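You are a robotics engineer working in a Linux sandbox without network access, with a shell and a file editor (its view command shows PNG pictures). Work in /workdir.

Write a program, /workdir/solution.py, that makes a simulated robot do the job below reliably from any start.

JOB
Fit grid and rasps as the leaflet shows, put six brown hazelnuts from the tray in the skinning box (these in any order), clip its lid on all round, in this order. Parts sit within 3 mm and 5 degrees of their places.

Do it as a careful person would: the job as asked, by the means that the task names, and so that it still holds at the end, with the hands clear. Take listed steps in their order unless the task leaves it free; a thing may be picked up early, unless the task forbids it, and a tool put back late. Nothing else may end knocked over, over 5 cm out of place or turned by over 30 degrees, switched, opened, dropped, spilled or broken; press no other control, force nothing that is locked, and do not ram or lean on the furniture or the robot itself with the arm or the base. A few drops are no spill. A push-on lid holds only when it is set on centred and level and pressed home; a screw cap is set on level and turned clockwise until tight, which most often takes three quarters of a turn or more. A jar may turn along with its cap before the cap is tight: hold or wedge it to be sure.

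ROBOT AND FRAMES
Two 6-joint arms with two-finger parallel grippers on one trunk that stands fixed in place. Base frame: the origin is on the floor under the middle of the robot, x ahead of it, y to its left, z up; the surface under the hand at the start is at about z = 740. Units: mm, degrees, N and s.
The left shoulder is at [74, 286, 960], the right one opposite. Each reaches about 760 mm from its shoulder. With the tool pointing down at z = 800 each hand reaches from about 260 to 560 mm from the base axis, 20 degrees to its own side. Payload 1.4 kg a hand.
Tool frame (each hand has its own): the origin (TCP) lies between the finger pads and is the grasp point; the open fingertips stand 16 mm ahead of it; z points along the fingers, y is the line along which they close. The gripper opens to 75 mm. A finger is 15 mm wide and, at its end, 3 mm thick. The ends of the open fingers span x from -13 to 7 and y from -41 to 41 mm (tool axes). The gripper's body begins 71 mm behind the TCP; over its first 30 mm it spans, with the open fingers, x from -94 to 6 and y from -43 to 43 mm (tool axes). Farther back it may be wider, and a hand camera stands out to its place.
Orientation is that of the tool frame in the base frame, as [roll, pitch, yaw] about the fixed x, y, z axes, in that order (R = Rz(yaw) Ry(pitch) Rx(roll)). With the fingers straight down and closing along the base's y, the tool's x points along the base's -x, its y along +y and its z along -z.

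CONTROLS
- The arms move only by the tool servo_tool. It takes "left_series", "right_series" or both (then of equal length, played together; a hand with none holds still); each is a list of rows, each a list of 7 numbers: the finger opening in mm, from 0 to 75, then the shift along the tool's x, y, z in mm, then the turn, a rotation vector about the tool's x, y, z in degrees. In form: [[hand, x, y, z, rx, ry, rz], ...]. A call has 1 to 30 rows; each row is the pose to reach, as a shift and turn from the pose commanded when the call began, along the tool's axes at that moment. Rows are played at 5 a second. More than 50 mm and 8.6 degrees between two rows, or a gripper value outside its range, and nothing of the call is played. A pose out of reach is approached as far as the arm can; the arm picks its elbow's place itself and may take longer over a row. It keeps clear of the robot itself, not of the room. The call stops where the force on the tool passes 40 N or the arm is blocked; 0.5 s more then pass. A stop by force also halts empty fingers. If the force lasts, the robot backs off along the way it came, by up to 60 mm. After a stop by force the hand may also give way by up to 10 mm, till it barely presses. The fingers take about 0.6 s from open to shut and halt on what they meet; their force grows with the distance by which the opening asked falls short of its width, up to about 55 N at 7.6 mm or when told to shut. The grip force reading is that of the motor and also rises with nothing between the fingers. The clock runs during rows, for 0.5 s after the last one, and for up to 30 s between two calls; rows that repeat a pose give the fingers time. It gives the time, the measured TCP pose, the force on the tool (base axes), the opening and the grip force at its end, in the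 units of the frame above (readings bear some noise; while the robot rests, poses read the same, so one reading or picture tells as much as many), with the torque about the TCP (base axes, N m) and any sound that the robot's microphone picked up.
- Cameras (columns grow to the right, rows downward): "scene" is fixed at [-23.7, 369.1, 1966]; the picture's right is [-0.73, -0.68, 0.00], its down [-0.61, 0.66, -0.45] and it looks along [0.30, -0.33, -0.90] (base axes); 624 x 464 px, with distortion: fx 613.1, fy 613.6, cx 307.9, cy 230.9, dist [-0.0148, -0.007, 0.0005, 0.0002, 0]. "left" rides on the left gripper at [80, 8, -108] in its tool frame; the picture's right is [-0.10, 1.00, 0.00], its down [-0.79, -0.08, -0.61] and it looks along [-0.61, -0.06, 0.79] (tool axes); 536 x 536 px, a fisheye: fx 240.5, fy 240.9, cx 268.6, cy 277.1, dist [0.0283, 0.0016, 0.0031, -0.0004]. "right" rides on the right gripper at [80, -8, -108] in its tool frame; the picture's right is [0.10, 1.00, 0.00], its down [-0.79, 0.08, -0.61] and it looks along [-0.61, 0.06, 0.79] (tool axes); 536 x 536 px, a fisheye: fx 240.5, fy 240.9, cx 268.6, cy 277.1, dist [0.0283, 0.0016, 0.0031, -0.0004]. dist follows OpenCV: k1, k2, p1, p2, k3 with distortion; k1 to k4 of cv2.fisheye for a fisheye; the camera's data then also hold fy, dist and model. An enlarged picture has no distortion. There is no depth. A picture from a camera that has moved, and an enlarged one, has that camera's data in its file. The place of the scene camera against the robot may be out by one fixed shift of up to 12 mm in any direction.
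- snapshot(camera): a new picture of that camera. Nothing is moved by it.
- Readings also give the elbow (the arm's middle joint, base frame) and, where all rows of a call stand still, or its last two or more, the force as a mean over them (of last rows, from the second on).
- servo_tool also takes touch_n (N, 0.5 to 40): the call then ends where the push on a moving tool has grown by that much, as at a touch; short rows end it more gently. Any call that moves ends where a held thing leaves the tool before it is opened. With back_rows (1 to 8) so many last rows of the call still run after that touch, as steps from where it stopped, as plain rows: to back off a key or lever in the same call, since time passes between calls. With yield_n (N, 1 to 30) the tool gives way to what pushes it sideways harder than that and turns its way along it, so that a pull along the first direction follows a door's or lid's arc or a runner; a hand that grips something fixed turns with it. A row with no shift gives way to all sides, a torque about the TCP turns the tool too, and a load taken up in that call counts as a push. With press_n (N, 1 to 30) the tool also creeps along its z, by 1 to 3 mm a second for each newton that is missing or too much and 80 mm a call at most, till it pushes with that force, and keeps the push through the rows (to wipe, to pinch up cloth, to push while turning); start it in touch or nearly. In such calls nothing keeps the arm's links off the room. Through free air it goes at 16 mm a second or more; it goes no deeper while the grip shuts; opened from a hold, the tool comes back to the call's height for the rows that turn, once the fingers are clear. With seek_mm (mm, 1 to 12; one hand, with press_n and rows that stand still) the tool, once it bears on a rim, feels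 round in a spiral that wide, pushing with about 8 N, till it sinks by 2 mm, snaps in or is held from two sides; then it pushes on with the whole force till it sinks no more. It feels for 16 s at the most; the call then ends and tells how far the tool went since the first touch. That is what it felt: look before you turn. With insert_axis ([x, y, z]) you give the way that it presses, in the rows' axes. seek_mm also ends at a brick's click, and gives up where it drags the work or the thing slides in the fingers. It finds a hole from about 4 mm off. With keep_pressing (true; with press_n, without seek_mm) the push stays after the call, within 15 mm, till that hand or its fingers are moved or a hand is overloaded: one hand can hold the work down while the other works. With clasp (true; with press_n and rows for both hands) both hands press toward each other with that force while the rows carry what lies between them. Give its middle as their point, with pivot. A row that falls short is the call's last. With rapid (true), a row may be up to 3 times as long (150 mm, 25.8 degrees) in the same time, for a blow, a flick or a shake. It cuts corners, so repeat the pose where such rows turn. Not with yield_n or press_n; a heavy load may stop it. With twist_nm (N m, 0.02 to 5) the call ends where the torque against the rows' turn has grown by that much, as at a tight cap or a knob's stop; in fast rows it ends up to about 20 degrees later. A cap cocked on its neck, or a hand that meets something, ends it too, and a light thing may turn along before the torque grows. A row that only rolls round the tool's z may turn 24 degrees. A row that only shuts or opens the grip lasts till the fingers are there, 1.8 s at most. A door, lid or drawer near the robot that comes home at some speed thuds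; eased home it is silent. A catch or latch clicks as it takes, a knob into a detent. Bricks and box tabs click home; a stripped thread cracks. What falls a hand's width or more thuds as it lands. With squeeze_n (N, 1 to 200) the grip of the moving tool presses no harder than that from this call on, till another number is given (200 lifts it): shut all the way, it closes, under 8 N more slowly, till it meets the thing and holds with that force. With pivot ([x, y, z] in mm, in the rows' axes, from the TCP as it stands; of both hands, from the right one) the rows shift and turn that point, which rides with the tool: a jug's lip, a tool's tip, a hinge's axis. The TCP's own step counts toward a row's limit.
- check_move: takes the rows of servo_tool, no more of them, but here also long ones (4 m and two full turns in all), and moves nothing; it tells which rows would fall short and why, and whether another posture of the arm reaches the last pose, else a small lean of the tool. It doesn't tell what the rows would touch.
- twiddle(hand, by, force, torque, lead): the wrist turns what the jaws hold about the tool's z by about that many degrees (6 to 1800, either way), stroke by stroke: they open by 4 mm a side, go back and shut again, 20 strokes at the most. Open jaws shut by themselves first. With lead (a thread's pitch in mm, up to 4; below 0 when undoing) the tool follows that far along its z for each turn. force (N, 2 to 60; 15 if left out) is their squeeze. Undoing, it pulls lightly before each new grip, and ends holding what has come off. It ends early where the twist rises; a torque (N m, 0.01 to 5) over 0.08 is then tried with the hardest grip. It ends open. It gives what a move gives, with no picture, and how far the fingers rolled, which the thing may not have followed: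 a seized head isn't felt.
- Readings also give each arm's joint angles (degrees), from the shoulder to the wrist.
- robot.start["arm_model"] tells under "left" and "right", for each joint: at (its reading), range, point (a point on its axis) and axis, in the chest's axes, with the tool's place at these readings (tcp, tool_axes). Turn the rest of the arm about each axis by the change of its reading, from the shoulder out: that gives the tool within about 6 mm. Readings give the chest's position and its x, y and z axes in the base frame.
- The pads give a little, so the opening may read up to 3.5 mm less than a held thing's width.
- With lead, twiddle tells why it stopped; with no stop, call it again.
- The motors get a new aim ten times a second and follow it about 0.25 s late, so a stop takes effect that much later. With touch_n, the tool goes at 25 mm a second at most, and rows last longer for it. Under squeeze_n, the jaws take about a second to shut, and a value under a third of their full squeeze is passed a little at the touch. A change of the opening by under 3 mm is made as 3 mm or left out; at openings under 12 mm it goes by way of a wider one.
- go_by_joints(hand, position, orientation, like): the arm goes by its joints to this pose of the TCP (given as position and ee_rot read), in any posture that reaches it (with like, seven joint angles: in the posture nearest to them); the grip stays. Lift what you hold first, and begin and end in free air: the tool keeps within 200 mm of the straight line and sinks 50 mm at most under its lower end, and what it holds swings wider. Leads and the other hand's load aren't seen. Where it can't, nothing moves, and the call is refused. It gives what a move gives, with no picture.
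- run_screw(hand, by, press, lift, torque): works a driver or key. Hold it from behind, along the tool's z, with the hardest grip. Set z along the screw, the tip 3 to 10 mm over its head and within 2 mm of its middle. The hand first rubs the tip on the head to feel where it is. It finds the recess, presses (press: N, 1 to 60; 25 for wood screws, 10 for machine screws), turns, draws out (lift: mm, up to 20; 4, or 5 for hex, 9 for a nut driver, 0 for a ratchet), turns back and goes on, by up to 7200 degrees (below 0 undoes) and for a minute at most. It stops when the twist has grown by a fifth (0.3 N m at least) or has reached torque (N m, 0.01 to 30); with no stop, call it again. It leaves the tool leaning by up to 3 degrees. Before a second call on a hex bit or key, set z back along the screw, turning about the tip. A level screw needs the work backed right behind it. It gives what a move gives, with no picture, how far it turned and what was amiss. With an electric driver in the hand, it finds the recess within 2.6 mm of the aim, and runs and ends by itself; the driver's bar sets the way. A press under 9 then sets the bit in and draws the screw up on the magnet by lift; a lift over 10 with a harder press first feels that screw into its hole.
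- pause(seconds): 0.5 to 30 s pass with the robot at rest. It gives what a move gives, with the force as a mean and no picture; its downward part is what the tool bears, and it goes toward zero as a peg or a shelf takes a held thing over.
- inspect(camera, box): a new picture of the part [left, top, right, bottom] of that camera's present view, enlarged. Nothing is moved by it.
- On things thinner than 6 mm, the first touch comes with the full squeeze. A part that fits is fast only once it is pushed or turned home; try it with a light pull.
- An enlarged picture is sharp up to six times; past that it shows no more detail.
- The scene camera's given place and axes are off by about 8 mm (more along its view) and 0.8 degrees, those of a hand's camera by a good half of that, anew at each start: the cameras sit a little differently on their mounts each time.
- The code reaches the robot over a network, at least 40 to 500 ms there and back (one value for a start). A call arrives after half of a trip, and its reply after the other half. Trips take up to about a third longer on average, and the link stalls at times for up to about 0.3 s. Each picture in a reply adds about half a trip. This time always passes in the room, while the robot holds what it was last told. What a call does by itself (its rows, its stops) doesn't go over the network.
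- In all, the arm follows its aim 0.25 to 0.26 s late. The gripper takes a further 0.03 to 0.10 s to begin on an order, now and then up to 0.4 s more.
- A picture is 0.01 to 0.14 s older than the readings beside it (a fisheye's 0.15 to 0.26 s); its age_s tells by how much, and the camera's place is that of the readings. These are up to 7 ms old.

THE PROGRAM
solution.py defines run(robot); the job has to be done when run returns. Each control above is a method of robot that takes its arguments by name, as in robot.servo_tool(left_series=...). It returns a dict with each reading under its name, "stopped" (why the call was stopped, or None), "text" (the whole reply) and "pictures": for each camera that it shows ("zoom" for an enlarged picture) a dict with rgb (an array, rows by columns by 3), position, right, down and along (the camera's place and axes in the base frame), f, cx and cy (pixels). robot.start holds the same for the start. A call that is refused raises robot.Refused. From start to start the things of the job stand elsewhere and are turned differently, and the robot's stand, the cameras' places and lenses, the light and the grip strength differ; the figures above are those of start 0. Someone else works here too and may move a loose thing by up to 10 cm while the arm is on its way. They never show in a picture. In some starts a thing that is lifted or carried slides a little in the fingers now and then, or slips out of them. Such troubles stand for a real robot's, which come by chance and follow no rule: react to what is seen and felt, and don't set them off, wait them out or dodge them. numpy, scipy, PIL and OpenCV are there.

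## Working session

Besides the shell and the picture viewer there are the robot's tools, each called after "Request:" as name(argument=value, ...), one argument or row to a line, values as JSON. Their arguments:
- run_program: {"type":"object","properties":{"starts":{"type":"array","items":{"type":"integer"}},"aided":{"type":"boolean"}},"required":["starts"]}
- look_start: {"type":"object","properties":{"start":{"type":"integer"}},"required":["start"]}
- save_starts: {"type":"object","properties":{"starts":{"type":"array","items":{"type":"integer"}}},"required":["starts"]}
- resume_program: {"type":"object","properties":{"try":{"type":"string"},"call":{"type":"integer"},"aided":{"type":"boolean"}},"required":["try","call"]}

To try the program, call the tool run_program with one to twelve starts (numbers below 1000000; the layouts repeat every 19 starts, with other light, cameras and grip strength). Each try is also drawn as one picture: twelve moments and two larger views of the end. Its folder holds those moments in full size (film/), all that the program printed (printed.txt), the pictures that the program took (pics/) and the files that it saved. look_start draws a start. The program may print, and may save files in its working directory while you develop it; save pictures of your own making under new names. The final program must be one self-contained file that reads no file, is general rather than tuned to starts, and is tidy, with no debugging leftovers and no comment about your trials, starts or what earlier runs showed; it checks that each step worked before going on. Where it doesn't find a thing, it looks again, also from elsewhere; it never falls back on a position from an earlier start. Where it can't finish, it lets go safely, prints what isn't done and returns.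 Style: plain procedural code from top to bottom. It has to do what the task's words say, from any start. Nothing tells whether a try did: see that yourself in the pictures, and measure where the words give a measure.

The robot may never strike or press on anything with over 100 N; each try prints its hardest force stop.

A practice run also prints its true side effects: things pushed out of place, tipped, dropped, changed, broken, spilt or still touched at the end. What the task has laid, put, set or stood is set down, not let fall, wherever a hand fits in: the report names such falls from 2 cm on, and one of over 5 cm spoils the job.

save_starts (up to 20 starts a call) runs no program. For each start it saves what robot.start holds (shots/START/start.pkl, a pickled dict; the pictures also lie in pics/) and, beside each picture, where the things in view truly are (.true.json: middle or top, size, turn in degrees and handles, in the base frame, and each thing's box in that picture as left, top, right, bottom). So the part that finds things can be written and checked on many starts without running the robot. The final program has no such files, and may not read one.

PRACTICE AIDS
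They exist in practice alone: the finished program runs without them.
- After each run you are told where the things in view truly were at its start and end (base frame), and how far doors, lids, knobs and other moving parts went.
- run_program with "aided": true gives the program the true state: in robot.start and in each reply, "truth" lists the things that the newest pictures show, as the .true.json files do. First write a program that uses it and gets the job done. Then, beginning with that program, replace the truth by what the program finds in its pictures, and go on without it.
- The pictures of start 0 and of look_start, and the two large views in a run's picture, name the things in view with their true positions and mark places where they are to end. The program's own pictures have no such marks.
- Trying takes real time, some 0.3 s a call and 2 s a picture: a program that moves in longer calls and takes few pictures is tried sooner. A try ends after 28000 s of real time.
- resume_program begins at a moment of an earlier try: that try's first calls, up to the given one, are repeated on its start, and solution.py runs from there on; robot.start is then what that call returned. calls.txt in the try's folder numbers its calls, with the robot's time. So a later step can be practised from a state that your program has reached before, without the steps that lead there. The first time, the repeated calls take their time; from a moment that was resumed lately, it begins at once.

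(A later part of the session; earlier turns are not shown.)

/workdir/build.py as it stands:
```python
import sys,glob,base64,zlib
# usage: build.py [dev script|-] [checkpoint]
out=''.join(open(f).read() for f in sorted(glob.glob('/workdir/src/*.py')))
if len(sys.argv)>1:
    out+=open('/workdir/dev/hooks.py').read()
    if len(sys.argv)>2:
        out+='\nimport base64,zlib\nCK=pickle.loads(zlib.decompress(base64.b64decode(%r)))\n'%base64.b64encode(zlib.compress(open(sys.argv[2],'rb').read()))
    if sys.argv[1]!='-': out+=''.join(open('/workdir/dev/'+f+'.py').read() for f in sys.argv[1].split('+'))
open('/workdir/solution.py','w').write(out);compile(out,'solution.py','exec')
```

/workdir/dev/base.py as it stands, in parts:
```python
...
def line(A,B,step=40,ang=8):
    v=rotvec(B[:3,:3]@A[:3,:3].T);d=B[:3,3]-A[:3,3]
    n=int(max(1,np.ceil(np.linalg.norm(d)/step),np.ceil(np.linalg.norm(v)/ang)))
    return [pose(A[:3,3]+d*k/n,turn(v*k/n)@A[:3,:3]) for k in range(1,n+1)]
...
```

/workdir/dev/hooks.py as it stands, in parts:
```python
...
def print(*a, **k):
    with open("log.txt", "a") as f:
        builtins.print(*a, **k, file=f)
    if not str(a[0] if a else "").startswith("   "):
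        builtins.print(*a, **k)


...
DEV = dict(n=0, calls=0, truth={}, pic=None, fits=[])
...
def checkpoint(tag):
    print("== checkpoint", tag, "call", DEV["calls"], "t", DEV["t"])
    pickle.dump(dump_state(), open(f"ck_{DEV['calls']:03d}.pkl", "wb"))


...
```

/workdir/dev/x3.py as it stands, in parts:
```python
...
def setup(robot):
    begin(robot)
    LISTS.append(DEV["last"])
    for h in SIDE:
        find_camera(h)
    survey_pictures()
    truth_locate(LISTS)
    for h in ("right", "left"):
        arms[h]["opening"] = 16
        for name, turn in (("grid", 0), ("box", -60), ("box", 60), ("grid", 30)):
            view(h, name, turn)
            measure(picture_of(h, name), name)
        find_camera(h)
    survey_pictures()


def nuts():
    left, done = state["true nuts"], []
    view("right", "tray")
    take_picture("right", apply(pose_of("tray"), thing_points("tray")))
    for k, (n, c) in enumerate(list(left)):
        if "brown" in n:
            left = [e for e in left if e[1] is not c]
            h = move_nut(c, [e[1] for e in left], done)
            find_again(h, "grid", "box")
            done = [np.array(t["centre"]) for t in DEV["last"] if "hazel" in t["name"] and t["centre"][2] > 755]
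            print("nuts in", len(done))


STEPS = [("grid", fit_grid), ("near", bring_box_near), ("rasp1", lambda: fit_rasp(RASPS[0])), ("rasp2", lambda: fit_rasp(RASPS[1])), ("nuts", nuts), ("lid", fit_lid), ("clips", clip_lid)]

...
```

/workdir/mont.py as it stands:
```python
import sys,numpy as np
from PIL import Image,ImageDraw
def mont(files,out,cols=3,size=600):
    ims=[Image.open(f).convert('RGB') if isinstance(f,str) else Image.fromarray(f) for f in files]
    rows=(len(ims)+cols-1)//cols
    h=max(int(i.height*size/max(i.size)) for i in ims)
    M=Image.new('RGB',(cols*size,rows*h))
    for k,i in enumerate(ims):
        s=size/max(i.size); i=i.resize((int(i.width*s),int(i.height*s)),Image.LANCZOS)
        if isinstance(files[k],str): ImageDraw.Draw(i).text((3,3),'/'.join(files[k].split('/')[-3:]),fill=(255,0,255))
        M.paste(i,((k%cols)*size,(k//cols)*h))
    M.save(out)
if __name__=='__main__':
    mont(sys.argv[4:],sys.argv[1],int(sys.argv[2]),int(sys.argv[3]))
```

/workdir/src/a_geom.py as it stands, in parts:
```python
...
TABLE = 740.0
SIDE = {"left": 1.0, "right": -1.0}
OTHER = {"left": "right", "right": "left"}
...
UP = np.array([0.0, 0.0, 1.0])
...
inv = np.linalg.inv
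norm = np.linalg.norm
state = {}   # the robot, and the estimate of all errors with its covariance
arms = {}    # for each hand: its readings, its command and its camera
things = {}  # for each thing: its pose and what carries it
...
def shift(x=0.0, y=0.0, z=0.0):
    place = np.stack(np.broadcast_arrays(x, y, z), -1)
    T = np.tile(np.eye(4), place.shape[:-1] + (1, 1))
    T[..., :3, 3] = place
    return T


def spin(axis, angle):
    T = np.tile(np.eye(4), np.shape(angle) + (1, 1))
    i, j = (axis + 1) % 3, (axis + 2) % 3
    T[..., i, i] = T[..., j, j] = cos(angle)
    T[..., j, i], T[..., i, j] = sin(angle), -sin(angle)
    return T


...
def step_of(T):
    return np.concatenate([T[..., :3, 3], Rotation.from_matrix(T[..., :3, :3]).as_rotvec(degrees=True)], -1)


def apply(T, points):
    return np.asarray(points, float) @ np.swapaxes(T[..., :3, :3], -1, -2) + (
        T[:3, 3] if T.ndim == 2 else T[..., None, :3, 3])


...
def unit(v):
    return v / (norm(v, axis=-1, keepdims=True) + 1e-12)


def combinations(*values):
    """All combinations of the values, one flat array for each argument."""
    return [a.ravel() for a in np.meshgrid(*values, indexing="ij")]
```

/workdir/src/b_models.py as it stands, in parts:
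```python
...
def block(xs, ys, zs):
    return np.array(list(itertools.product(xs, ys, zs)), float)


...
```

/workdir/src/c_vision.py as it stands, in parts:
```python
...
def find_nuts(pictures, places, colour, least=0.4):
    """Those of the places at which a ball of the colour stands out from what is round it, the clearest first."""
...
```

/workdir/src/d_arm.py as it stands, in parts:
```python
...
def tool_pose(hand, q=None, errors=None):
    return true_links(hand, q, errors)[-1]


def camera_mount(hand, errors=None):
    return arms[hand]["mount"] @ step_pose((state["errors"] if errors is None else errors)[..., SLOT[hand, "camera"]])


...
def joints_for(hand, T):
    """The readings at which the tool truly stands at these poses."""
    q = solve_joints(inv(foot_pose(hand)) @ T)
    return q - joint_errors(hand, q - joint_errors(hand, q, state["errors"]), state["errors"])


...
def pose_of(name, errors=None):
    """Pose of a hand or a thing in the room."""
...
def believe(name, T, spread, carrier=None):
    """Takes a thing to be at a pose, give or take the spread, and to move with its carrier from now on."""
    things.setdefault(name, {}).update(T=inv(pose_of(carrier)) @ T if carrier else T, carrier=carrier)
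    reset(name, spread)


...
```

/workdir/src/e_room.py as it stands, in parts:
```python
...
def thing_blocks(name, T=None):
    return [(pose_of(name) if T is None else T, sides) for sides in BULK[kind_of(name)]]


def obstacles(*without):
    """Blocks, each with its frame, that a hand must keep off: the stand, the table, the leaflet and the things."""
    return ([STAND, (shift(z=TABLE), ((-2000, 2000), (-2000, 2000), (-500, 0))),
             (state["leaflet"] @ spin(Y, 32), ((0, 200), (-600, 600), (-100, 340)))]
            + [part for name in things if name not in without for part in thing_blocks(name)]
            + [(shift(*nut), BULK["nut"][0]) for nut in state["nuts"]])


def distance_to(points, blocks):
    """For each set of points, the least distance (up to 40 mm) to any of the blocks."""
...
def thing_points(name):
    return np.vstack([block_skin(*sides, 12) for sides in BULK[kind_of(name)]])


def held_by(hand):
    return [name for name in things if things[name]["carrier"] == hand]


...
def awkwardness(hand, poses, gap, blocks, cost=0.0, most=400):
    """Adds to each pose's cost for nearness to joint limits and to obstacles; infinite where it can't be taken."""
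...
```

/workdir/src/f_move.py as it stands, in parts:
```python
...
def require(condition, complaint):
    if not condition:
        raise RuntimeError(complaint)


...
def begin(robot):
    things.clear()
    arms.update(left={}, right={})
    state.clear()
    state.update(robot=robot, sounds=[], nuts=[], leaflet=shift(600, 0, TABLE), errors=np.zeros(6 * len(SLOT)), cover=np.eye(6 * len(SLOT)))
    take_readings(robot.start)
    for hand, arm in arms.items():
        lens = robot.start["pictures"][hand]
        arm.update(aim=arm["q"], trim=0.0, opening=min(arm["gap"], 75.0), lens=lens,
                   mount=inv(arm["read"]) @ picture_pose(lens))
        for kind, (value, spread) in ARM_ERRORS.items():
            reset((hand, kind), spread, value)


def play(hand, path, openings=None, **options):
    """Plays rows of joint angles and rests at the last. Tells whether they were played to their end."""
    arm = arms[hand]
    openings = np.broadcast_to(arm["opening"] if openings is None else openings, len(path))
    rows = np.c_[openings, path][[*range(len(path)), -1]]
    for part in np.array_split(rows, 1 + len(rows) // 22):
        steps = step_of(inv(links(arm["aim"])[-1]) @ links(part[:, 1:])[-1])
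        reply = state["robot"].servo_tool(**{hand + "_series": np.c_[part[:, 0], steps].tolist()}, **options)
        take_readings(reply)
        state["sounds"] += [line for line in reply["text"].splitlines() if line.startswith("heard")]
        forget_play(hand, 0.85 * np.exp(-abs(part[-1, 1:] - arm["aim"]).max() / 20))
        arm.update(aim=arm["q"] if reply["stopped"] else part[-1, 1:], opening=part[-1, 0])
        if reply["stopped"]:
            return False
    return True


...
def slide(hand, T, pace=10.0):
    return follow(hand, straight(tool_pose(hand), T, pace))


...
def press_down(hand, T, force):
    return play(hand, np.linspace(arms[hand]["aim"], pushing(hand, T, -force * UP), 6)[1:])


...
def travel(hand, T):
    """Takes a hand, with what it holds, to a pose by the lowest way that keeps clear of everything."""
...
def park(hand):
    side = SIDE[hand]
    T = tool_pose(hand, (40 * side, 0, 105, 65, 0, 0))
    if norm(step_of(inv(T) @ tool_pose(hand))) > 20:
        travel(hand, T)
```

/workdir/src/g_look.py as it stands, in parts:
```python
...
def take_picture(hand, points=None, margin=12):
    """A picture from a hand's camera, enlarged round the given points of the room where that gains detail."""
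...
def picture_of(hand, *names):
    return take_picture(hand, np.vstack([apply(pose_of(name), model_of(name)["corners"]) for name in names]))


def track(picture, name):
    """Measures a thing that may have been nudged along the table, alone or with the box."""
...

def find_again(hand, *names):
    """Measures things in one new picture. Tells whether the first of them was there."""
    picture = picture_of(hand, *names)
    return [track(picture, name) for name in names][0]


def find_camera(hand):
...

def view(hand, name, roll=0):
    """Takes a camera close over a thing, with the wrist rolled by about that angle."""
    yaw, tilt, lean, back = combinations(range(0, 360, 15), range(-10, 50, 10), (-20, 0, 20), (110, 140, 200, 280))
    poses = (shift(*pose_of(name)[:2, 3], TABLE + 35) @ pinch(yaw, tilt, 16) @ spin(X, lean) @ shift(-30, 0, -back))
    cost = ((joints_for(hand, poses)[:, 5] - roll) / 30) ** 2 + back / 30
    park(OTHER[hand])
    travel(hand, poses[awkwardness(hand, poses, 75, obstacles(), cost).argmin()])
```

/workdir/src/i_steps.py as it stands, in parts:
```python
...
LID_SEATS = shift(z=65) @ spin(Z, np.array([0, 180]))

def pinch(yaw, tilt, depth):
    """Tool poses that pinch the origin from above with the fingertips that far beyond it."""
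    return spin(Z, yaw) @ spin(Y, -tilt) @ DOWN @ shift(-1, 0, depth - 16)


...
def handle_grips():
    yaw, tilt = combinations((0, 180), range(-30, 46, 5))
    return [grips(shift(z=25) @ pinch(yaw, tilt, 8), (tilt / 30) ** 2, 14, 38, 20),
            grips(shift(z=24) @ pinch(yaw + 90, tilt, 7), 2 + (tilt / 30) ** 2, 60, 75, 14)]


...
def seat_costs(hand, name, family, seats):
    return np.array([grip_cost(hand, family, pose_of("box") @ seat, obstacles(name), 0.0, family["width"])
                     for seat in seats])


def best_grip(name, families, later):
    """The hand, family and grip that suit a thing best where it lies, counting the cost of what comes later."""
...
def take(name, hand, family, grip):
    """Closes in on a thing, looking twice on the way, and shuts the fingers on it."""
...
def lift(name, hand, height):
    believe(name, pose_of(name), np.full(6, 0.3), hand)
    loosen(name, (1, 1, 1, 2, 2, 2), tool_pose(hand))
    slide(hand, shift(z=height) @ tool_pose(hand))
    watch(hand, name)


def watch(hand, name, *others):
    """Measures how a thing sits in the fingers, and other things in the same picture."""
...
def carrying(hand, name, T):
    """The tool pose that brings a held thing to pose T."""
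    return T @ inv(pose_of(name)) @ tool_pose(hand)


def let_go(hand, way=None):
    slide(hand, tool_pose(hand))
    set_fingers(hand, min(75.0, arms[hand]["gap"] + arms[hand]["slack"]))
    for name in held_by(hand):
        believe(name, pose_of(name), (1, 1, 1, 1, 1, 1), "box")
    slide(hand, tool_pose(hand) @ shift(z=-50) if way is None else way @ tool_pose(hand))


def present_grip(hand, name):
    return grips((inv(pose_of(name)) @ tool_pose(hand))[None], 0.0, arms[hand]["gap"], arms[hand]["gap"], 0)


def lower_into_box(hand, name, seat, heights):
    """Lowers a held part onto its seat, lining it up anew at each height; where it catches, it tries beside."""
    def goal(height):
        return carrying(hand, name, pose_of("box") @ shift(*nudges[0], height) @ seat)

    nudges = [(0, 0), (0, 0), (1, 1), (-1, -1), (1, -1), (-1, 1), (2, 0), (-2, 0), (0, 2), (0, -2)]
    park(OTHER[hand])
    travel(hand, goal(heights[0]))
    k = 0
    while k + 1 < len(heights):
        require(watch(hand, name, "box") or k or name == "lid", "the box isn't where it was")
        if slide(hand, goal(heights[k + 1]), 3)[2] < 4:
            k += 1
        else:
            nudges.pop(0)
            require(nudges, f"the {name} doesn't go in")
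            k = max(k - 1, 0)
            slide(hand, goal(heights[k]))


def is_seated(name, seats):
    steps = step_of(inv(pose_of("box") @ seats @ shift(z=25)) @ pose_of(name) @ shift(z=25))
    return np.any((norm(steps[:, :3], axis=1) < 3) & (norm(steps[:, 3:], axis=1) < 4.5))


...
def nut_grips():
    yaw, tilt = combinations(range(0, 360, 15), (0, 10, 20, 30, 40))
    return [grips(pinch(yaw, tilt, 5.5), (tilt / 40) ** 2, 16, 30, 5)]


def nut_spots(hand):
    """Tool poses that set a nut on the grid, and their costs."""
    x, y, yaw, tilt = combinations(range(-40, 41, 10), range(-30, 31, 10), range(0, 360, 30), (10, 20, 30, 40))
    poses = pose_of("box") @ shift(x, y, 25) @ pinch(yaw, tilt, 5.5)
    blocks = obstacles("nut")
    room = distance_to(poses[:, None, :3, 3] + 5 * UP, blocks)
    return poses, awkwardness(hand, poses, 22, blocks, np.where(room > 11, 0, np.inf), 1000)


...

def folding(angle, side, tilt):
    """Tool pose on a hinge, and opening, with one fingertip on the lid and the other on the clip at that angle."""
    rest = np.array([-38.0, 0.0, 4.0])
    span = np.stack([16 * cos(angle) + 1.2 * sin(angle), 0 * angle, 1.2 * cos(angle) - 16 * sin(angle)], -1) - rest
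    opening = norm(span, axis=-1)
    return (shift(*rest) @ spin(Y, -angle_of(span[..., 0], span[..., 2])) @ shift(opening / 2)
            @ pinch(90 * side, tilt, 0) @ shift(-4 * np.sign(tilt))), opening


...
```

```bash
cd /workdir && python3 - <<'E'
p='src/g_look.py';s=open(p).read()
a=s.index('def view(')
s=s[:a]+'''def view(name, hands=SIDE, roll=None):
    """Takes a camera close to a thing, straight above it or with the wrist rolled as told. Gives the hand."""
    yaw, tilt, lean, back = combinations(range(0, 360, 15), range(-20, 50, 10), (-20, 0, 20), (90, 120, 160, 220, 300))
    place = pose_of(name)[:2, 3]
    poses = shift(*place, TABLE + 35) @ pinch(yaw, tilt, 16) @ spin(X, lean) @ shift(-30, 0, -back)
    choices = []
    for hand in hands:
        cost = abs(back - 110) / 30 + np.where(poses[:, 2, 3] > TABLE + 110, 0, np.inf)
        if roll is None:
            cost += norm((poses @ camera_mount(hand))[:, :2, 3] - place, axis=1) / 15
        else:
            cost += ((joints_for(hand, poses)[:, 5] - roll) / 30) ** 2
        cost = awkwardness(hand, poses, arms[hand]["opening"], obstacles(), cost)
        choices.append((cost.min(), hand, cost.argmin()))
    cost, hand, k = min(choices)
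    require(np.isfinite(cost), f"no camera can get near the {name}")
    park(OTHER[hand])
    travel(hand, poses[k])
    return hand
'''
s=s.replace('''    picture = picture_of(hand, *names)
    return [track''','''    picture = picture_of(hand, *names)
    if names == ("nut",):
        return any(track_nut(picture, colour) for colour in ("brown", "reddish"))
    return [track''')
s=s.replace('''def find_again(''','''def spots_on(name, a, b, height):
    return apply(pose_of(name), block(np.arange(-a, a + 1, 1.5), np.arange(-b, b + 1, 1.5), (height,)))


def track_nut(picture, colour):
    found = find_nuts([picture], spots_on("nut", 10, 10, 0), colour)
    if found:
        believe("nut", shift(*found[0]), np.ones(6))
    return bool(found)


def find_again(''')
open(p,'w').write(s)

p='src/i_steps.py';s=open(p).read()
a=s.index('def nut_spots');b=s.index('def folding')
s=s[:a]+'''def nut_spot(hand, inside):
    """The best tool pose, in the box's frame, to set a nut on the grid beside those inside, and its cost."""
    x, y, yaw, tilt = combinations(range(-40, 41, 10), range(-28, 29, 7), range(0, 360, 30), (10, 20, 30, 40))
    spots = shift(x, y, 25) @ pinch(yaw, tilt, 5.5)
    poses = pose_of("box") @ spots
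    blocks = obstacles("nut") + [part for place in inside for part in thing_blocks("nut", shift(*place))]
    room = distance_to(poses[:, None, :3, 3] + 12 * UP, blocks)
    cost = awkwardness(hand, poses, 22, blocks, np.where(room > 13, 0, np.inf), 1000)
    return spots[cost.argmin()], cost.min()


def nuts_inside(*pictures):
    return find_nuts(pictures, spots_on("box", 60, 44, 22), "brown")


def take_nut(place, others):
    believe("nut", shift(*place), np.ones(6))
    state["nuts"] = others
    hand, *grip = best_grip("nut", nut_grips(), lambda h, family: nut_spot(h, [])[1] + 2 * (h == "left"))
    park(OTHER[hand])
    take("nut", hand, *grip)
    believe("nut", pose_of("nut"), np.ones(6), hand)
    slide(hand, shift(z=30) @ tool_pose(hand))
    return hand


def set_nut_in(hand):
    travel(hand, shift(z=70) @ pose_of("box") @ nut_spot(hand, [])[0])
    picture = picture_of(hand, "box")
    require(track(picture, "box") | track(picture, "grid"), "the box isn't where it was")
    spot, cost = nut_spot(hand, nuts_inside(picture))
    require(np.isfinite(cost), "there is no room for the hand in the box")
    slide(hand, shift(z=65) @ pose_of("box") @ spot)
    require(arms[hand]["gap"] > 8, "the nut has slipped out")
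    slide(hand, pose_of("box") @ spot, 8)
    state["delivered"] += 1
    let_go(hand, shift(z=70))
    del things["nut"]


def nuts_waiting():
    """The brown nuts in the tray, and the burnt ones."""
    picture = take_picture(view("tray"), apply(pose_of("tray"), thing_points("tray")))
    return [find_nuts([picture], spots_on("tray", 75, 60, 9), colour) for colour in ("brown", "dark")]


def fill_box():
    brown, burnt = nuts_waiting()
    while brown and state["delivered"] < NUTS:
        set_nut_in(take_nut(brown.pop(0), brown + burnt))
    pictures = [picture_of(view("box", [hand]), "box") for hand in SIDE]
    print("inside", [len(nuts_inside(p)) for p in pictures], len(nuts_inside(*pictures)), "burnt", len(burnt))


# ------------------------------------------------------------------ the lid and its clips

def look_past_lid(hand, seat):
    """Holds the lid beside the box, so that it doesn't hide it, and measures the box."""
    above = carrying(hand, "lid", pose_of("box") @ shift(z=35) @ seat)
    beside = unit(above[:2, 1]) * np.array([[-150], [-130], [130], [150]])
    poses = shift(*beside.T) @ above
    cost = awkwardness(hand, poses, arms[hand]["gap"], obstacles("lid"), poses[:, 0, 3] / 100)
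    if np.isfinite(cost.min()):
        travel(hand, poses[cost.argmin()])
        require(watch(hand, "lid", "box"), "the box isn't where it was")


def press_home(hand):
    """Presses the held lid down ever harder till it snaps on. Tells whether it did."""
    T = tool_pose(hand)
    for force in (12, 18, 24, 30):
        if "snap" in state["sounds"] or not press_down(hand, T, force):
            break
    press_down(hand, T, 0)
    return "snap" in state["sounds"]


def fit_lid():
    hand, *grip = best_grip("lid", handle_grips(), lambda h, family: seat_costs(h, "lid", family, LID_SEATS).min(0))
    park(OTHER[hand])
    take("lid", hand, *grip)
    lift("lid", hand, 20)
    seat = LID_SEATS[seat_costs(hand, "lid", present_grip(hand, "lid"), LID_SEATS).argmin()]
    state["sounds"] = ""
    for nudge in NUDGES:
        look_past_lid(hand, seat)
        lower_into_box(hand, "lid", shift(*nudge) @ seat, (30, 20, 11, 0))
        if press_home(hand):
            break
        slide(hand, shift(z=25) @ tool_pose(hand))
    let_go(hand)
    find_again(hand, "lid")
    require(is_seated("lid", LID_SEATS), "the lid isn't seated")


'''+s[b:]
s=s.replace('''    nudges = [(0, 0), (0, 0), (1, 1), (-1, -1), (1, -1), (-1, 1), (2, 0), (-2, 0), (0, 2), (0, -2)]
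''','''    nudges = list(NUDGES)
''').replace('''

def pinch(''','''NUDGES = ((0, 0), (0, 0), (1, 1), (-1, -1), (1, -1), (-1, 1), (2, 0), (-2, 0), (0, 2), (0, -2))
NUTS = 6


def pinch(''',1)
open(p,'w').write(s)
p='src/f_move.py';s=open(p).read()
s=s.replace('sounds=[], nuts=[],','sounds="", nuts=[], delivered=0,').replace('''state["sounds"] += [line for line in reply["text"].splitlines() if line.startswith("heard")]''','''state["sounds"] += "".join(line for line in reply["text"].splitlines() if line.startswith("heard"))''')
open(p,'w').write(s)
p='dev/x3.py';s=open(p).read()
a=s.index('def nuts()');b=s.index('STEPS =')
s=s[:a]+s[b:].replace('("nuts", nuts)','("nuts", fill_box)')
s=s.replace('view(h, name, turn)','view(name, [h], turn)')
open(p,'w').write(s)
p='dev/hooks.py';s=open(p).read()
s+='''

_follow = follow


def follow(h, poses):
    m = _follow(h, poses)
    print("   >", DEV["calls"], h[0], "miss", *m.round(1), "gap", arms[h]["gap"], *[step_of(inv(pose_of("box")) @ pose_of(n))[:3] for n in held_by(h)])
    return m
'''
s=s.replace('print("== checkpoint", tag, "call", DEV["calls"], "t", DEV["t"])','print("==", tag, DEV["calls"])')
open(p,'w').write(s)
E
sed -n 1,12p src/i_steps.py; python3 build.py x3
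```

```text
# ------------------------------------------------------------------ ways to hold the parts

GRID_SEATS = shift(z=4) @ spin(Z, np.array([0, 180]))
RASP_SEATS = spin(Z, np.array([0, 180])) @ shift(-70, 0, 4)
LID_SEATS = shift(z=65) @ spin(Z, np.array([0, 180]))
NUDGES = ((0, 0), (0, 0), (1, 1), (-1, -1), (1, -1), (-1, 1), (2, 0), (-2, 0), (0, 2), (0, -2))
NUTS = 6


def pinch(yaw, tilt, depth):
```

Request:
run_program(
  starts=[1,9,5,7],
  aided=true,
)

```text
start 1: the program ran to its end; ended at 203 s after 126 calls; force stops 0; side effects: skin rasp1 is still touched; picture: runs/015_start1/film.png
truly, at the start (base frame, mm): skinning box middle [485.0, 71.0, 775.0], turned -88.0 degrees; grid middle [296.0, 96.0, 764.0], turned -172.0 degrees; rasp plate middle [482.0, -102.0, 776.0], turned -90.0 degrees; rasp plate middle [482.0, -162.0, 776.0], turned -90.0 degrees; brown hazelnut middle [306.0, -121.0, 749.0], turned -59.0 degrees; skinning box inside top [485.0, 71.0, 755.0], turned -88.0 degrees; brown hazelnut middle [280.0, -182.0, 749.0], turned 20.0 degrees; brown hazelnut middle [309.0, -160.0, 749.0], turned 132.0 degrees; brown hazelnut middle [337.0, -179.0, 749.0], turned 155.0 degrees; brown hazelnut middle [339.0, -141.0, 749.0], turned -96.0 degrees; brown hazelnut middle [274.0, -99.0, 749.0], turned 128.0 degrees; skinning box lid middle [389.0, 319.0, 757.0], turned 118.0 degrees; tray middle [305.0, -142.0, 748.0], turned -85.0 degrees; burnt hazelnut middle [272.0, -141.0, 749.0], turned -177.0 degrees; burnt hazelnut middle [333.0, -99.0, 749.0], turned -112.0 degrees; skinning box back clip middle [325.0, 284.0, 746.0], turned to 0.0 degrees (shut 0.0, open 90.0)
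truly, at the end (base frame, mm): skinning box middle [396.0, 54.0, 775.0], turned -102.0 degrees; grid middle [395.0, 52.0, 768.0], turned 78.0 degrees; rasp plate middle [383.0, -5.0, 772.0], turned -101.0 degrees; rasp plate middle [483.0, -163.0, 820.0], turned -89.0 degrees; brown hazelnut middle [306.0, -121.0, 749.0], turned -59.0 degrees; skinning box inside top [396.0, 54.0, 755.0], turned -102.0 degrees; brown hazelnut middle [280.0, -182.0, 749.0], turned 20.0 degrees; brown hazelnut middle [309.0, -160.0, 749.0], turned 132.0 degrees; brown hazelnut middle [337.0, -179.0, 749.0], turned 155.0 degrees; brown hazelnut middle [339.0, -141.0, 749.0], turned -96.0 degrees; brown hazelnut middle [274.0, -99.0, 749.0], turned 128.0 degrees; skinning box lid middle [389.0, 319.0, 757.0], turned 118.0 degrees; plate rack middle [482.0, -134.0, 759.0], turned -90.0 degrees; burnt hazelnut middle [333.0, -99.0, 749.0], turned -112.0 degrees; tray middle [305.0, -142.0, 748.0], turned -85.0 degrees; burnt hazelnut middle [272.0, -141.0, 749.0], turned -177.0 degrees
truly, parts that move: skinning box back clip turns from 0 (shut) to 90 (open) degrees: 0 at the start, 0 to 0 on the way, 0 at the end; skinning box left clip turns from 0 (shut) to 90 (open) degrees: 0 at the start, 0 to 0 on the way, 0 at the end; skinning box front clip turns from 0 (shut) to 90 (open) degrees: 0 at the start, 0 to 0 on the way, 0 at the end; skinning box right clip turns from 0 (shut) to 90 (open) degrees: 0 at the start, 0 to 0 on the way, 0 at the end
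== calibrated 49
== grid 75
== near 86
== rasp1 117
("rasp2", lambda: fit_rasp(RASPS[1])), ("nuts", fill_box), ("lid", fit_lid), ("clips", clip_lid)]
                                                                                                                    ~~~~~~~~^^^^^^^^^^
  File "solution.py", line 1112, in fit_rasp
    hand = hand_over(hand, name, seats)
  File "solution.py", line 1101, in hand_over
    raise RuntimeError(f"the {name} can't be passed to the other hand")
RuntimeError: the second rasp can't be passed to the other hand

start 9: the program ran to its end; ended at 276 s after 147 calls; force stops 0; side effects: none; picture: runs/015_start9/film.png
truly, at the start (base frame, mm): skinning box middle [506.0, -85.0, 775.0], turned -79.0 degrees; grid middle [343.0, -80.0, 764.0], turned -86.0 degrees; rasp plate middle [515.0, -249.0, 776.0], turned -86.0 degrees; rasp plate middle [520.0, -309.0, 776.0], turned -86.0 degrees; brown hazelnut middle [384.0, -346.0, 749.0], turned 149.0 degrees; skinning box inside top [506.0, -85.0, 755.0], turned -79.0 degrees; brown hazelnut middle [390.0, -309.0, 749.0], turned -103.0 degrees; brown hazelnut middle [361.0, -285.0, 749.0], turned -65.0 degrees; brown hazelnut middle [358.0, -325.0, 749.0], turned 125.0 degrees; brown hazelnut middle [328.0, -343.0, 749.0], turned 14.0 degrees; brown hazelnut middle [331.0, -260.0, 749.0], turned 122.0 degrees; skinning box lid middle [409.0, 149.0, 757.0], turned 71.0 degrees; skinning box left clip middle [375.0, 51.0, 746.0], turned to 0.0 degrees (shut 0.0, open 90.0); burnt hazelnut middle [324.0, -302.0, 749.0], turned 176.0 degrees; skinning box back clip middle [340.0, 173.0, 746.0], turned to 0.0 degrees (shut 0.0, open 90.0); tray middle [356.0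, -306.0, 748.0], turned -92.0 degrees
truly, at the end (base frame, mm): skinning box middle [348.0, -99.0, 775.0], turned -95.0 degrees; grid middle [347.0, -98.0, 768.0], turned -95.0 degrees; rasp plate middle [343.0, -159.0, 772.0], turned -95.0 degrees; rasp plate middle [353.0, -39.0, 772.0], turned 85.0 degrees; brown hazelnut middle [384.0, -346.0, 749.0], turned 149.0 degrees; skinning box inside top [348.0, -99.0, 755.0], turned -95.0 degrees; brown hazelnut middle [358.0, -325.0, 749.0], turned 125.0 degrees; brown hazelnut middle [328.0, -343.0, 749.0], turned 14.0 degrees; skinning box lid middle [409.0, 149.0, 757.0], turned 71.0 degrees; skinning box left clip middle [375.0, 51.0, 746.0], turned to 0.0 degrees (shut 0.0, open 90.0); burnt hazelnut middle [324.0, -302.0, 749.0], turned 176.0 degrees; tray middle [356.0, -306.0, 748.0], turned -92.0 degrees; skinning box front clip middle [479.0, 125.0, 746.0], turned to 0.0 degrees (shut 0.0, open 90.0); skinning box back clip middle [340.0, 173.0, 746.0], turned to 0.0 degrees (shut 0.0, open 90.0); plate rack middle [518.0, -281.0, 759.0], turned -86.0 degrees; skinning box right clip middle [443.0, 246.0, 746.0], turned to 0.0 degrees (shut 0.0, open 90.0)
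truly, parts that move: skinning box left clip turns from 0 (shut) to 90 (open) degrees: 0 at the start, 0 to 0 on the way, 0 at the end; skinning box back clip turns from 0 (shut) to 90 (open) degrees: 0 at the start, 0 to 0 on the way, 0 at the end; skinning box right clip turns from 0 (shut) to 90 (open) degrees: 0 at the start, 0 to 0 on the way, 0 at the end; skinning box front clip turns from 0 (shut) to 90 (open) degrees: 0 at the start, 0 to 0 on the way, 0 at the end
== calibrated 49
== grid 75
== near 87
== rasp1 113
(RASPS[1])), ("nuts", fill_box), ("lid", fit_lid), ("clips", clip_lid)]
                                                                                                                    ~~~~~~~~^^^^^^^^^^
  File "solution.py", line 1118, in fit_rasp
    require(is_seated(name, seats), f"the {name} isn't seated")
    ~~~~~~~^^^^^^^^^^^^^^^^^^^^^^^^^^^^^^^^^^^^^^^^^^^^^^^^^^^^
  File "solution.py", line 653, in require
    raise RuntimeError(complaint)
RuntimeError: the second rasp isn't seated

start 5: the program ran to its end; ended at 100 s after 60 calls; force stops 0; side effects: skin grid is still touched; picture: runs/015_start5/film.png
truly, at the start (base frame, mm): skinning box middle [609.0, -21.0, 775.0], turned -94.0 degrees; grid middle [442.0, 63.0, 764.0], turned -143.0 degrees; rasp plate middle [649.0, -188.0, 768.0], turned 93.0 degrees; rasp plate middle [650.0, -285.0, 776.0], turned -86.0 degrees; brown hazelnut middle [433.0, -265.0, 749.0], turned -141.0 degrees; skinning box inside top [609.0, -21.0, 755.0], turned -94.0 degrees; brown hazelnut middle [454.0, -232.0, 749.0], turned 32.0 degrees; brown hazelnut middle [474.0, -200.0, 749.0], turned -5.0 degrees; brown hazelnut middle [515.0, -258.0, 749.0], turned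 111.0 degrees; brown hazelnut middle [511.0, -201.0, 749.0], turned -114.0 degrees; brown hazelnut middle [493.0, -230.0, 749.0], turned -138.0 degrees; skinning box lid middle [525.0, 284.0, 757.0], turned -156.0 degrees; burnt hazelnut middle [432.0, -206.0, 749.0], turned -21.0 degrees; burnt hazelnut middle [475.0, -267.0, 749.0], turned -86.0 degrees; tray middle [475.0, -234.0, 748.0], turned 5.0 degrees; skinning box front clip middle [495.0, 351.0, 746.0], turned to 0.0 degrees (shut 0.0, open 90.0)
truly, at the end (base frame, mm): skinning box middle [648.0, 67.0, 775.0], turned -94.0 degrees; grid middle [606.0, -18.0, 857.0], turned -94.0 degrees; rasp plate middle [649.0, -188.0, 768.0], turned 93.0 degrees; rasp plate middle [650.0, -285.0, 776.0], turned -86.0 degrees; brown hazelnut middle [433.0, -265.0, 749.0], turned -141.0 degrees; skinning box inside top [648.0, 67.0, 755.0], turned -94.0 degrees; brown hazelnut middle [454.0, -232.0, 749.0], turned 32.0 degrees; brown hazelnut middle [474.0, -200.0, 749.0], turned -5.0 degrees; brown hazelnut middle [515.0, -258.0, 749.0], turned 111.0 degrees; brown hazelnut middle [511.0, -201.0, 749.0], turned -114.0 degrees; brown hazelnut middle [493.0, -230.0, 749.0], turned -138.0 degrees; skinning box lid middle [525.0, 284.0, 757.0], turned -156.0 degrees; leaflet middle [824.0, -70.0, 873.0], turned -90.0 degrees; skinning box back clip middle [555.0, 217.0, 746.0], turned to 0.0 degrees (shut 0.0, open 90.0); plate rack middle [648.0, -257.0, 759.0], turned -86.0 degrees; tray middle [475.0, -234.0, 748.0], turned 5.0 degrees
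truly, parts that move: skinning box front clip turns from 0 (shut) to 90 (open) degrees: 0 at the start, 0 to 0 on the way, 0 at the end; skinning box right clip turns from 0 (shut) to 90 (open) degrees: 0 at the start, 0 to 0 on the way, 0 at the end; skinning box back clip turns from 0 (shut) to 90 (open) degrees: 0 at the start, 0 to 0 on the way, 0 at the end; skinning box left clip turns from 0 (shut) to 90 (open) degrees: 0 at the start, 0 to 0 on the way, 0 at the end
== calibrated 49
 in fit_grid
    lower_into_box(hand, "grid", seat, (85, 74, 63, 53, 41, 21, -1))
    ~~~~~~~~~~~~~~^^^^^^^^^^^^^^^^^^^^^^^^^^^^^^^^^^^^^^^^^^^^^^^^^^
  File "solution.py", line 1039, in lower_into_box
    require(watch(hand, name, "box") or k or name == "lid", "the box isn't where it was")
    ~~~~~~~^^^^^^^^^^^^^^^^^^^^^^^^^^^^^^^^^^^^^^^^^^^^^^^^^^^^^^^^^^^^^^^^^^^^^^^^^^^^^^
  File "solution.py", line 653, in require
    raise RuntimeError(complaint)
RuntimeError: the box isn't where it was

start 7: the program ran to its end; ended at 234 s after 154 calls; force stops 0; side effects: skin rasp0 is still touched; picture: runs/015_start7/film.png
truly, at the start (base frame, mm): skinning box middle [435.0, -76.0, 775.0], turned -1.0 degrees; grid middle [334.0, 91.0, 764.0], turned -24.0 degrees; rasp plate middle [281.0, -78.0, 768.0], turned -14.0 degrees; rasp plate middle [487.0, -275.0, 776.0], turned -113.0 degrees; brown hazelnut middle [339.0, -291.0, 749.0], turned 154.0 degrees; skinning box inside top [435.0, -76.0, 755.0], turned -1.0 degrees; brown hazelnut middle [277.0, -211.0, 749.0], turned 127.0 degrees; brown hazelnut middle [309.0, -233.0, 749.0], turned -60.0 degrees; brown hazelnut middle [282.0, -293.0, 749.0], turned 19.0 degrees; brown hazelnut middle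 [341.0, -254.0, 749.0], turned -97.0 degrees; brown hazelnut middle [311.0, -273.0, 749.0], turned 131.0 degrees; skinning box lid middle [382.0, 259.0, 757.0], turned -14.0 degrees; burnt hazelnut middle [274.0, -253.0, 749.0], turned -178.0 degrees; tray middle [307.0, -254.0, 748.0], turned -86.0 degrees; burnt hazelnut middle [337.0, -212.0, 749.0], turned -113.0 degrees; plate rack middle [498.0, -249.0, 759.0], turned -113.0 degrees
truly, at the end (base frame, mm): skinning box middle [417.0, -19.0, 775.0], turned -74.0 degrees; grid middle [417.0, -18.0, 768.0], turned -75.0 degrees; rasp plate middle [432.0, -76.0, 794.0], turned -74.0 degrees; rasp plate middle [487.0, -275.0, 776.0], turned -113.0 degrees; brown hazelnut middle [339.0, -291.0, 749.0], turned 154.0 degrees; skinning box inside top [417.0, -19.0, 755.0], turned -74.0 degrees; brown hazelnut middle [277.0, -211.0, 749.0], turned 127.0 degrees; brown hazelnut middle [309.0, -233.0, 749.0], turned -60.0 degrees; brown hazelnut middle [282.0, -293.0, 749.0], turned 19.0 degrees; brown hazelnut middle [341.0, -254.0, 749.0], turned -97.0 degrees; brown hazelnut middle [311.0, -273.0, 749.0], turned 131.0 degrees; skinning box lid middle [382.0, 259.0, 757.0], turned -14.0 degrees; burnt hazelnut middle [337.0, -212.0, 749.0], turned -113.0 degrees; plate rack middle [498.0, -249.0, 759.0], turned -113.0 degrees; tray middle [307.0, -254.0, 748.0], turned -86.0 degrees; leaflet middle [681.0, -61.0, 873.0], turned -91.0 degrees
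truly, parts that move: skinning box front clip turns from 0 (shut) to 90 (open) degrees: 0 at the start, 0 to 0 on the way, 0 at the end; skinning box left clip turns from 0 (shut) to 90 (open) degrees: 0 at the start, 0 to 0 on the way, 0 at the end; skinning box back clip turns from 0 (shut) to 90 (open) degrees: 0 at the start, 0 to 0 on the way, 0 at the end; skinning box right clip turns from 0 (shut) to 90 (open) degrees: 0 at the start, 0 to 0 on the way, 0 at the end
== calibrated 49
== grid 74
== near 86
```

```bash
cd /workdir; cat > dev/lg.sh <<'E'
#!/bin/bash
# lg.sh run from to
awk -v a=$2 -v b=$3 '{n=($1==">"||$1=="!")?$2:$1; if(n+0>0) c=n+0; if(c>=a&&c<=b) print}' /workdir/runs/$1/log.txt | grep -v '^  File\|^    ' | cut -c1-170
E
chmod +x dev/lg.sh; dev/lg.sh 015_start9 58 75; dev/lg.sh 015_start9 128 147; echo; dev/lg.sh 015_start7 96 125; tail -3 runs/015_start7/log.txt; ls runs/015_start7/o1* runs/015_start9/o14* | tr '\n' ' '
```

```text
   58 r grid: ok 0.92/174 s1 1.0 0.6 0.4 0.1 -0.0 -0.1
   60 r grid: ok 0.96/181 s0 0.1 0.0 -0.0 0.0 -0.0 -0.0
   60 r box: ok 0.91/160 s1 1.2 0.1 0.3 0.0 -0.0 -0.1
   > 61 r miss -0.6 -0.7 -0.7 gap 11.5 [ 0.8 -0.7 77.3]
   62 r grid: ok 0.94/177 s0 0.1 -0.0 -0.0 -0.0 -0.0 -0.0
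   62 r box: ok 0.89/179 s0 0.4 -0.2 0.0 -0.0 -0.0 0.1
   > 63 r miss -0.3 -0.4 -1.4 gap 11.5 [ 0.4 -0.6 65.6]
   64 r grid: ok 0.94/178 s0 0.0 -0.0 -0.0 -0.0 -0.0 -0.0
   64 r box: ok 0.91/183 s0 -0.3 -0.2 0.1 -0.0 0.0 -0.0
   > 65 r miss -0.1 0.0 -0.3 gap 11.5 [-0.1 -0.2 56.7]
   66 r grid: ok 0.95/179 s0 0.0 0.0 -0.0 0.0 -0.0 -0.0
   66 r box: ok 0.92/203 s1 -0.6 -0.6 -0.1 -0.1 0.0 0.1
   > 67 r miss -0.3 -0.2 -1.0 gap 11.5 [ 0.3 -0.3 44. ]
   68 r grid: ok 0.88/149 s1 0.1 -0.1 -0.1 -0.2 -0.0 -0.0
   68 r box: ok 0.91/202 s0 -0.2 0.1 0.1 0.0 -0.0 -0.0
   > 69 r miss -0.9 -0.4 0.0 gap 11.5 [ 0.4 -1.2 25. ]
   70 r grid: ok 0.81/124 s5 0.1 -0.3 -0.1 -0.6 -0.2 0.1
   70 r box: ok 0.89/200 s0 -0.3 -0.5 -0.1 -0.1 0.0 0.0
   > 71 r miss -0.8 -0.0 1.4 gap 11.5 [-0.2 -0.9  4.4]
   > 72 r miss -0.4 -0.2 0.4 gap 11.5 [-0.2 -1.2  4.8]
   > 74 r miss 0.6 -0.5 -0.9 gap 23.5
   75 r box: ok 0.90/214 s2 -0.7 -0.5 0.3 -0.1 -0.0 0.1
   75 r grid: ok 0.96/163 s5 -0.8 -0.3 -0.7 -1.0 -1.5 -0.3
   T box [506, -85, 775] -79.0 0; grid [505, -84, 768] -79.0 0; rasp plate [515, -249, 776] -86.0 0; rasp plate [520, -309, 776] -86.0 0; lid [409, 149, 757] 71.0 0; left
== grid 75
   > 128 r miss -0.5 -0.5 -0.8 gap 2.9 [-69.4  -0.3  73.1]
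   129 r second rasp: ok 1.00/43 s0 -0.0 0.1 -0.1 0.0 -0.0 0.0
   129 r box: ok 0.73/94 s2 0.1 -0.1 -0.2 -0.1 -0.1 0.1
   > 130 r miss -0.6 -1.2 -0.4 gap 2.9 [-68.8  -0.8  63.6]
   131 r second rasp: ok 1.00/43 s0 -0.0 0.0 -0.1 0.0 -0.0 0.0
   131 r box: ok 0.75/94 s3 0.8 0.4 0.1 0.0 -0.1 -0.1
   > 132 r miss 0.4 1.4 0.2 gap 2.9 [-71.3   0.2  52.2]
   133 r second rasp: ok 0.93/40 s0 -0.0 0.0 -0.0 0.0 0.0 -0.0
   133 r box: ok 0.83/105 s2 -0.1 -0.4 0.2 -0.1 -0.0 -0.1
   > 134 r miss 0.9 0.2 -0.6 gap 2.9 [-70.3   0.9  27.4]
   135 r second rasp: ok 0.77/33 s0 -0.2 0.0 -0.1 0.0 0.1 -0.0
   135 r box: ok 0.75/97 s11 0.9 0.4 0.6 0.1 -0.1 -0.6
   > 136 r miss 0.1 1.6 4.3 gap 2.9 [-72.    0.    7.4]
   > 137 r miss -4.9 -4.1 -5.7 gap 2.9 [-64.6  -5.5  46. ]
   138 r second rasp: NO 0.33/13 s-1 0.0 -0.0 0.0 -0.0 0.0 -0.0
   138 r second rasp: ok 0.86/37 s13 -11.8 -1.5 -1.7 -0.3 3.1 0.9
   138 r box: NO 0.48/64 s-1 0.0 0.0 -0.0 0.0 -0.0 -0.0
   138 r box: NO 0.58/78 s-1 0.0 0.0 -0.0 0.0 -0.0 -0.0
   > 139 r miss -5.7 -3.0 -5.9 gap 2.9 [-65.8  -6.6  21.8]
   140 r second rasp: ok 0.86/37 s1 0.1 -0.0 -0.2 -0.0 -0.7 0.1
   140 r box: NO 0.44/60 s-1 0.0 0.0 0.0 -0.0 -0.0 -0.0
   140 r box: NO 0.40/54 s-1 0.0 0.0 0.0 -0.0 -0.0 -0.0
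   > 141 r miss -7.7 -3.6 0.3 gap 2.9 [-65.   -8.9   2.9]
   > 143 r miss 0.2 1.4 1.5 gap 2.9 [-65.9  -9.7   2.9]
   > 145 r miss -1.9 -1.6 -1.3 gap 17.0
   146 r box: NO 0.44/103 s-1 -0.0 0.0 0.0 0.0 -0.0 -0.0
   146 r box: NO 0.57/115 s-1 -0.0 0.0 0.0 0.0 -0.0 -0.0
   146 r second rasp: ok 0.97/28 s28 0.7 2.6 -4.5 2.1 -0.1 -0.7
(RASPS[1])), ("nuts", fill_box), ("lid", fit_lid), ("clips", clip_lid)]
RuntimeError: the second rasp isn't seated


   97 r first rasp: NO 0.78/38 s59 0.0 0.0 -0.0 -0.0 0.0 0.0
   97 r first rasp: ok 0.90/44 s5 1.5 -0.0 -7.2 -0.4 -2.9 -0.3
   97 r box: ok 0.89/154 s6 4.0 -1.1 -0.4 -0.1 -0.6 -0.1
   > 98 r miss 0.5 -0.1 -0.6 gap 3.0 [70.2  0.4 82.4]
   99 r first rasp: ok 0.90/44 s0 -0.0 0.0 -0.1 0.0 0.1 0.0
   99 r box: ok 0.92/149 s6 -0.8 -1.6 -0.3 -0.2 -0.1 0.2
   > 100 r miss -0.5 0.2 -3.1 gap 3.0 [69.8 -0.8 70.9]
   101 r first rasp: ok 0.90/44 s0 0.0 0.0 -0.1 0.0 -0.1 0.0
   101 r box: ok 0.88/146 s1 0.2 -0.0 -0.2 -0.1 -0.1 -0.1
   > 102 r miss -0.8 -0.5 -0.0 gap 3.0 [70.5 -1.1 64. ]
   103 r first rasp: ok 0.88/43 s0 -0.0 -0.0 -0.1 -0.0 0.1 -0.0
   103 r box: ok 0.90/146 s2 1.0 0.2 -0.2 0.0 -0.1 -0.1
   > 104 r miss -0.4 -0.5 -1.9 gap 3.0 [70.6 -0.6 50.2]
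   105 r first rasp: ok 0.90/44 s0 0.0 -0.1 -0.0 0.0 0.0 0.0
   105 r box: ok 0.90/145 s1 0.9 0.0 -0.2 -0.0 -0.1 -0.0
   > 106 r miss -0.6 -0.6 1.1 gap 3.0 [70.5 -0.8 29.1]
   107 r first rasp: ok 0.94/46 s1 0.2 0.1 -0.3 0.0 -0.2 -0.1
   107 r box: ok 0.92/140 s2 1.1 -0.1 -0.0 -0.0 -0.1 -0.1
   > 108 r miss 0.1 0.5 15.3 gap 3.0 [69.5  0.8 18.3]
   > 109 r miss 0.2 0.1 -1.0 gap 3.0 [70.   0.3 51.1]
   110 r first rasp: ok 0.90/44 s1 -0.1 0.0 -0.0 -0.1 0.1 -0.1
   110 r box: ok 0.91/145 s3 1.1 -0.8 -0.2 -0.2 -0.1 0.1
   > 111 r miss -0.6 0.3 0.6 gap 3.0 [69.6 -0.6 28.6]
   112 r first rasp: ok 0.98/48 s1 0.2 0.1 -0.3 0.0 -0.2 -0.0
   112 r box: ok 0.92/140 s0 0.3 0.1 0.0 -0.0 -0.1 -0.1
   > 113 r miss -0.3 0.6 15.3 gap 3.0 [69.2  0.3 18.3]
   > 114 r miss -0.6 -0.4 -1.6 gap 3.0 [71.2  0.2 50.4]
   115 r first rasp: ok 0.90/44 s1 -0.2 0.0 0.2 -0.1 0.2 -0.0
   115 r box: ok 0.90/148 s3 1.2 -0.7 -0.2 -0.2 -0.1 -0.0
   > 116 r miss -0.4 0.7 1.0 gap 3.0 [70.   0.9 29. ]
   117 r first rasp: ok 0.90/44 s0 0.1 0.0 -0.1 0.0 -0.1 0.1
   117 r box: ok 0.95/144 s1 0.7 0.0 -0.2 0.0 -0.1 0.1
   > 118 r miss 0.1 1.4 14.2 gap 3.0 [69.3  1.5 17.1]
   > 119 r miss 0.2 -0.0 -1.2 gap 3.0 [69.  -1.2 50.8]
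   120 r first rasp: ok 0.92/44 s0 -0.1 -0.1 0.1 -0.1 0.1 -0.0
   120 r box: ok 0.95/150 s4 -0.6 -1.6 -0.3 -0.3 -0.1 0.1
   > 121 r miss -0.1 -0.0 0.2 gap 3.0 [68.8 -1.3 28.1]
   122 r first rasp: ok 0.94/45 s1 0.2 0.0 -0.3 0.0 -0.1 0.0
   122 r box: ok 0.95/140 s1 -0.3 -0.6 -0.2 -0.1 -0.0 0.1
   > 123 r miss 0.7 0.0 15.3 gap 3.0 [69.2  0.5 18.3]
   > 124 r miss -0.2 0.3 -0.8 gap 3.0 [70.4 -0.9 51.1]
   125 r first rasp: ok 0.90/44 s0 -0.1 -0.1 0.1 -0.0 0.1 0.0
   125 r box: ok 0.90/146 s3 2.1 0.0 -0.0 -0.0 -0.2 -0.1
    raise RuntimeError(complaint)
RuntimeError: the first rasp doesn't go in

runs/015_start7/o101.jpg runs/015_start7/o103.jpg runs/015_start7/o105.jpg runs/015_start7/o107.jpg runs/015_start7/o110.jpg runs/015_start7/o112.jpg runs/015_start7/o115.jpg runs/015_start7/o117.jpg runs/015_start7/o120.jpg runs/015_start7/o122.jpg runs/015_start7/o125.jpg runs/015_start7/o127.jpg runs/015_start7/o130.jpg runs/015_start7/o132.jpg runs/015_start7/o135.jpg runs/015_start7/o137.jpg runs/015_start7/o140.jpg runs/015_start7/o142.jpg runs/015_start7/o145.jpg runs/015_start7/o147.jpg runs/015_start7/o150.jpg runs/015_start7/o152.jpg runs/015_start9/o140.jpg runs/015_start9/o146.jpg 
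```

```bash
cd /workdir && dev/lg.sh 015_start7 87 96; dev/lg.sh 015_start9 103 113|grep '>'; dev/lg.sh 015_start1 107 126|grep '>';  python3 mont.py v/a.png 4 470 runs/015_start7/o{090,097,107}.jpg runs/015_start7/s*end.jpg runs/015_start9/o{129,135,138,146}.jpg
```

```text
   89 r first rasp: ok 0.83/48 s2 -0.8 -0.7 0.6 -0.2 0.4 0.1
   > 90 r miss 0.4 -0.2 -0.7 gap 26.6
   91 r first rasp: ok 0.86/50 s3 -1.4 0.6 0.0 -0.0 0.2 -0.2
   > 92 r miss 0.5 -0.3 0.7 gap 26.6
   > 94 r miss 0.2 -0.3 0.1 gap 3.0 [  27.5 -138.3   44.9]
   95 r first rasp: ok 0.82/40 s1 -0.7 0.7 0.1 -0.0 0.4 -0.2
   > 104 r miss 0.4 -0.4 0.6 gap 2.9 [70.4  0.5 52.6]
   > 106 r miss -0.4 -0.0 -0.3 gap 2.9 [70.  -0.3 27.7]
   > 108 r miss 0.5 0.0 1.3 gap 2.9 [70.   0.6  4.3]
   > 110 r miss 0.7 -1.1 1.0 gap 2.9 [70.8  1.2  4.5]
   > 112 r miss -0.5 -0.1 0.1 gap 17.0
   > 108 r miss 0.0 0.0 0.0 gap 3.0 [70.1 -0.1 52.1]
   > 110 r miss -0.7 0.5 -0.9 gap 3.0 [69.8 -1.1 27.1]
   > 112 r miss -0.3 -0.1 1.5 gap 3.0 [70.2 -0.2  4.5]
   > 114 r miss 0.7 -1.1 1.6 gap 3.0 [71.   0.4  4.6]
   > 116 r miss 0.8 0.2 -2.0 gap 17.0
   > 120 r miss -0.7 1.0 -0.4 gap 26.0
   > 122 r miss -0.7 -0.7 -0.5 gap 26.0
   > 124 r miss -0.2 -0.6 -0.9 gap 3.0 [205.6 130.7  52.3]Traceback (most recent call last):
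  File "/workdir/mont.py", line 14, in <module>
    mont(sys.argv[4:],sys.argv[1],int(sys.argv[2]),int(sys.argv[3]))
    ~~~~^^^^^^^^^^^^^^^^^^^^^^^^^^^^^^^^^^^^^^^^^^^^^^^^^^^^^^^^^^^^
  File "/workdir/mont.py", line 4, in mont
    ims=[Image.open(f).convert('RGB') if isinstance(f,str) else Image.fromarray(f) for f in files]
         ~~~~~~~~~~^^^
    fp = builtins.open(filename, "rb")
FileNotFoundError: [Errno 2] No such file or directory: 'runs/015_start7/o090.jpg'
```

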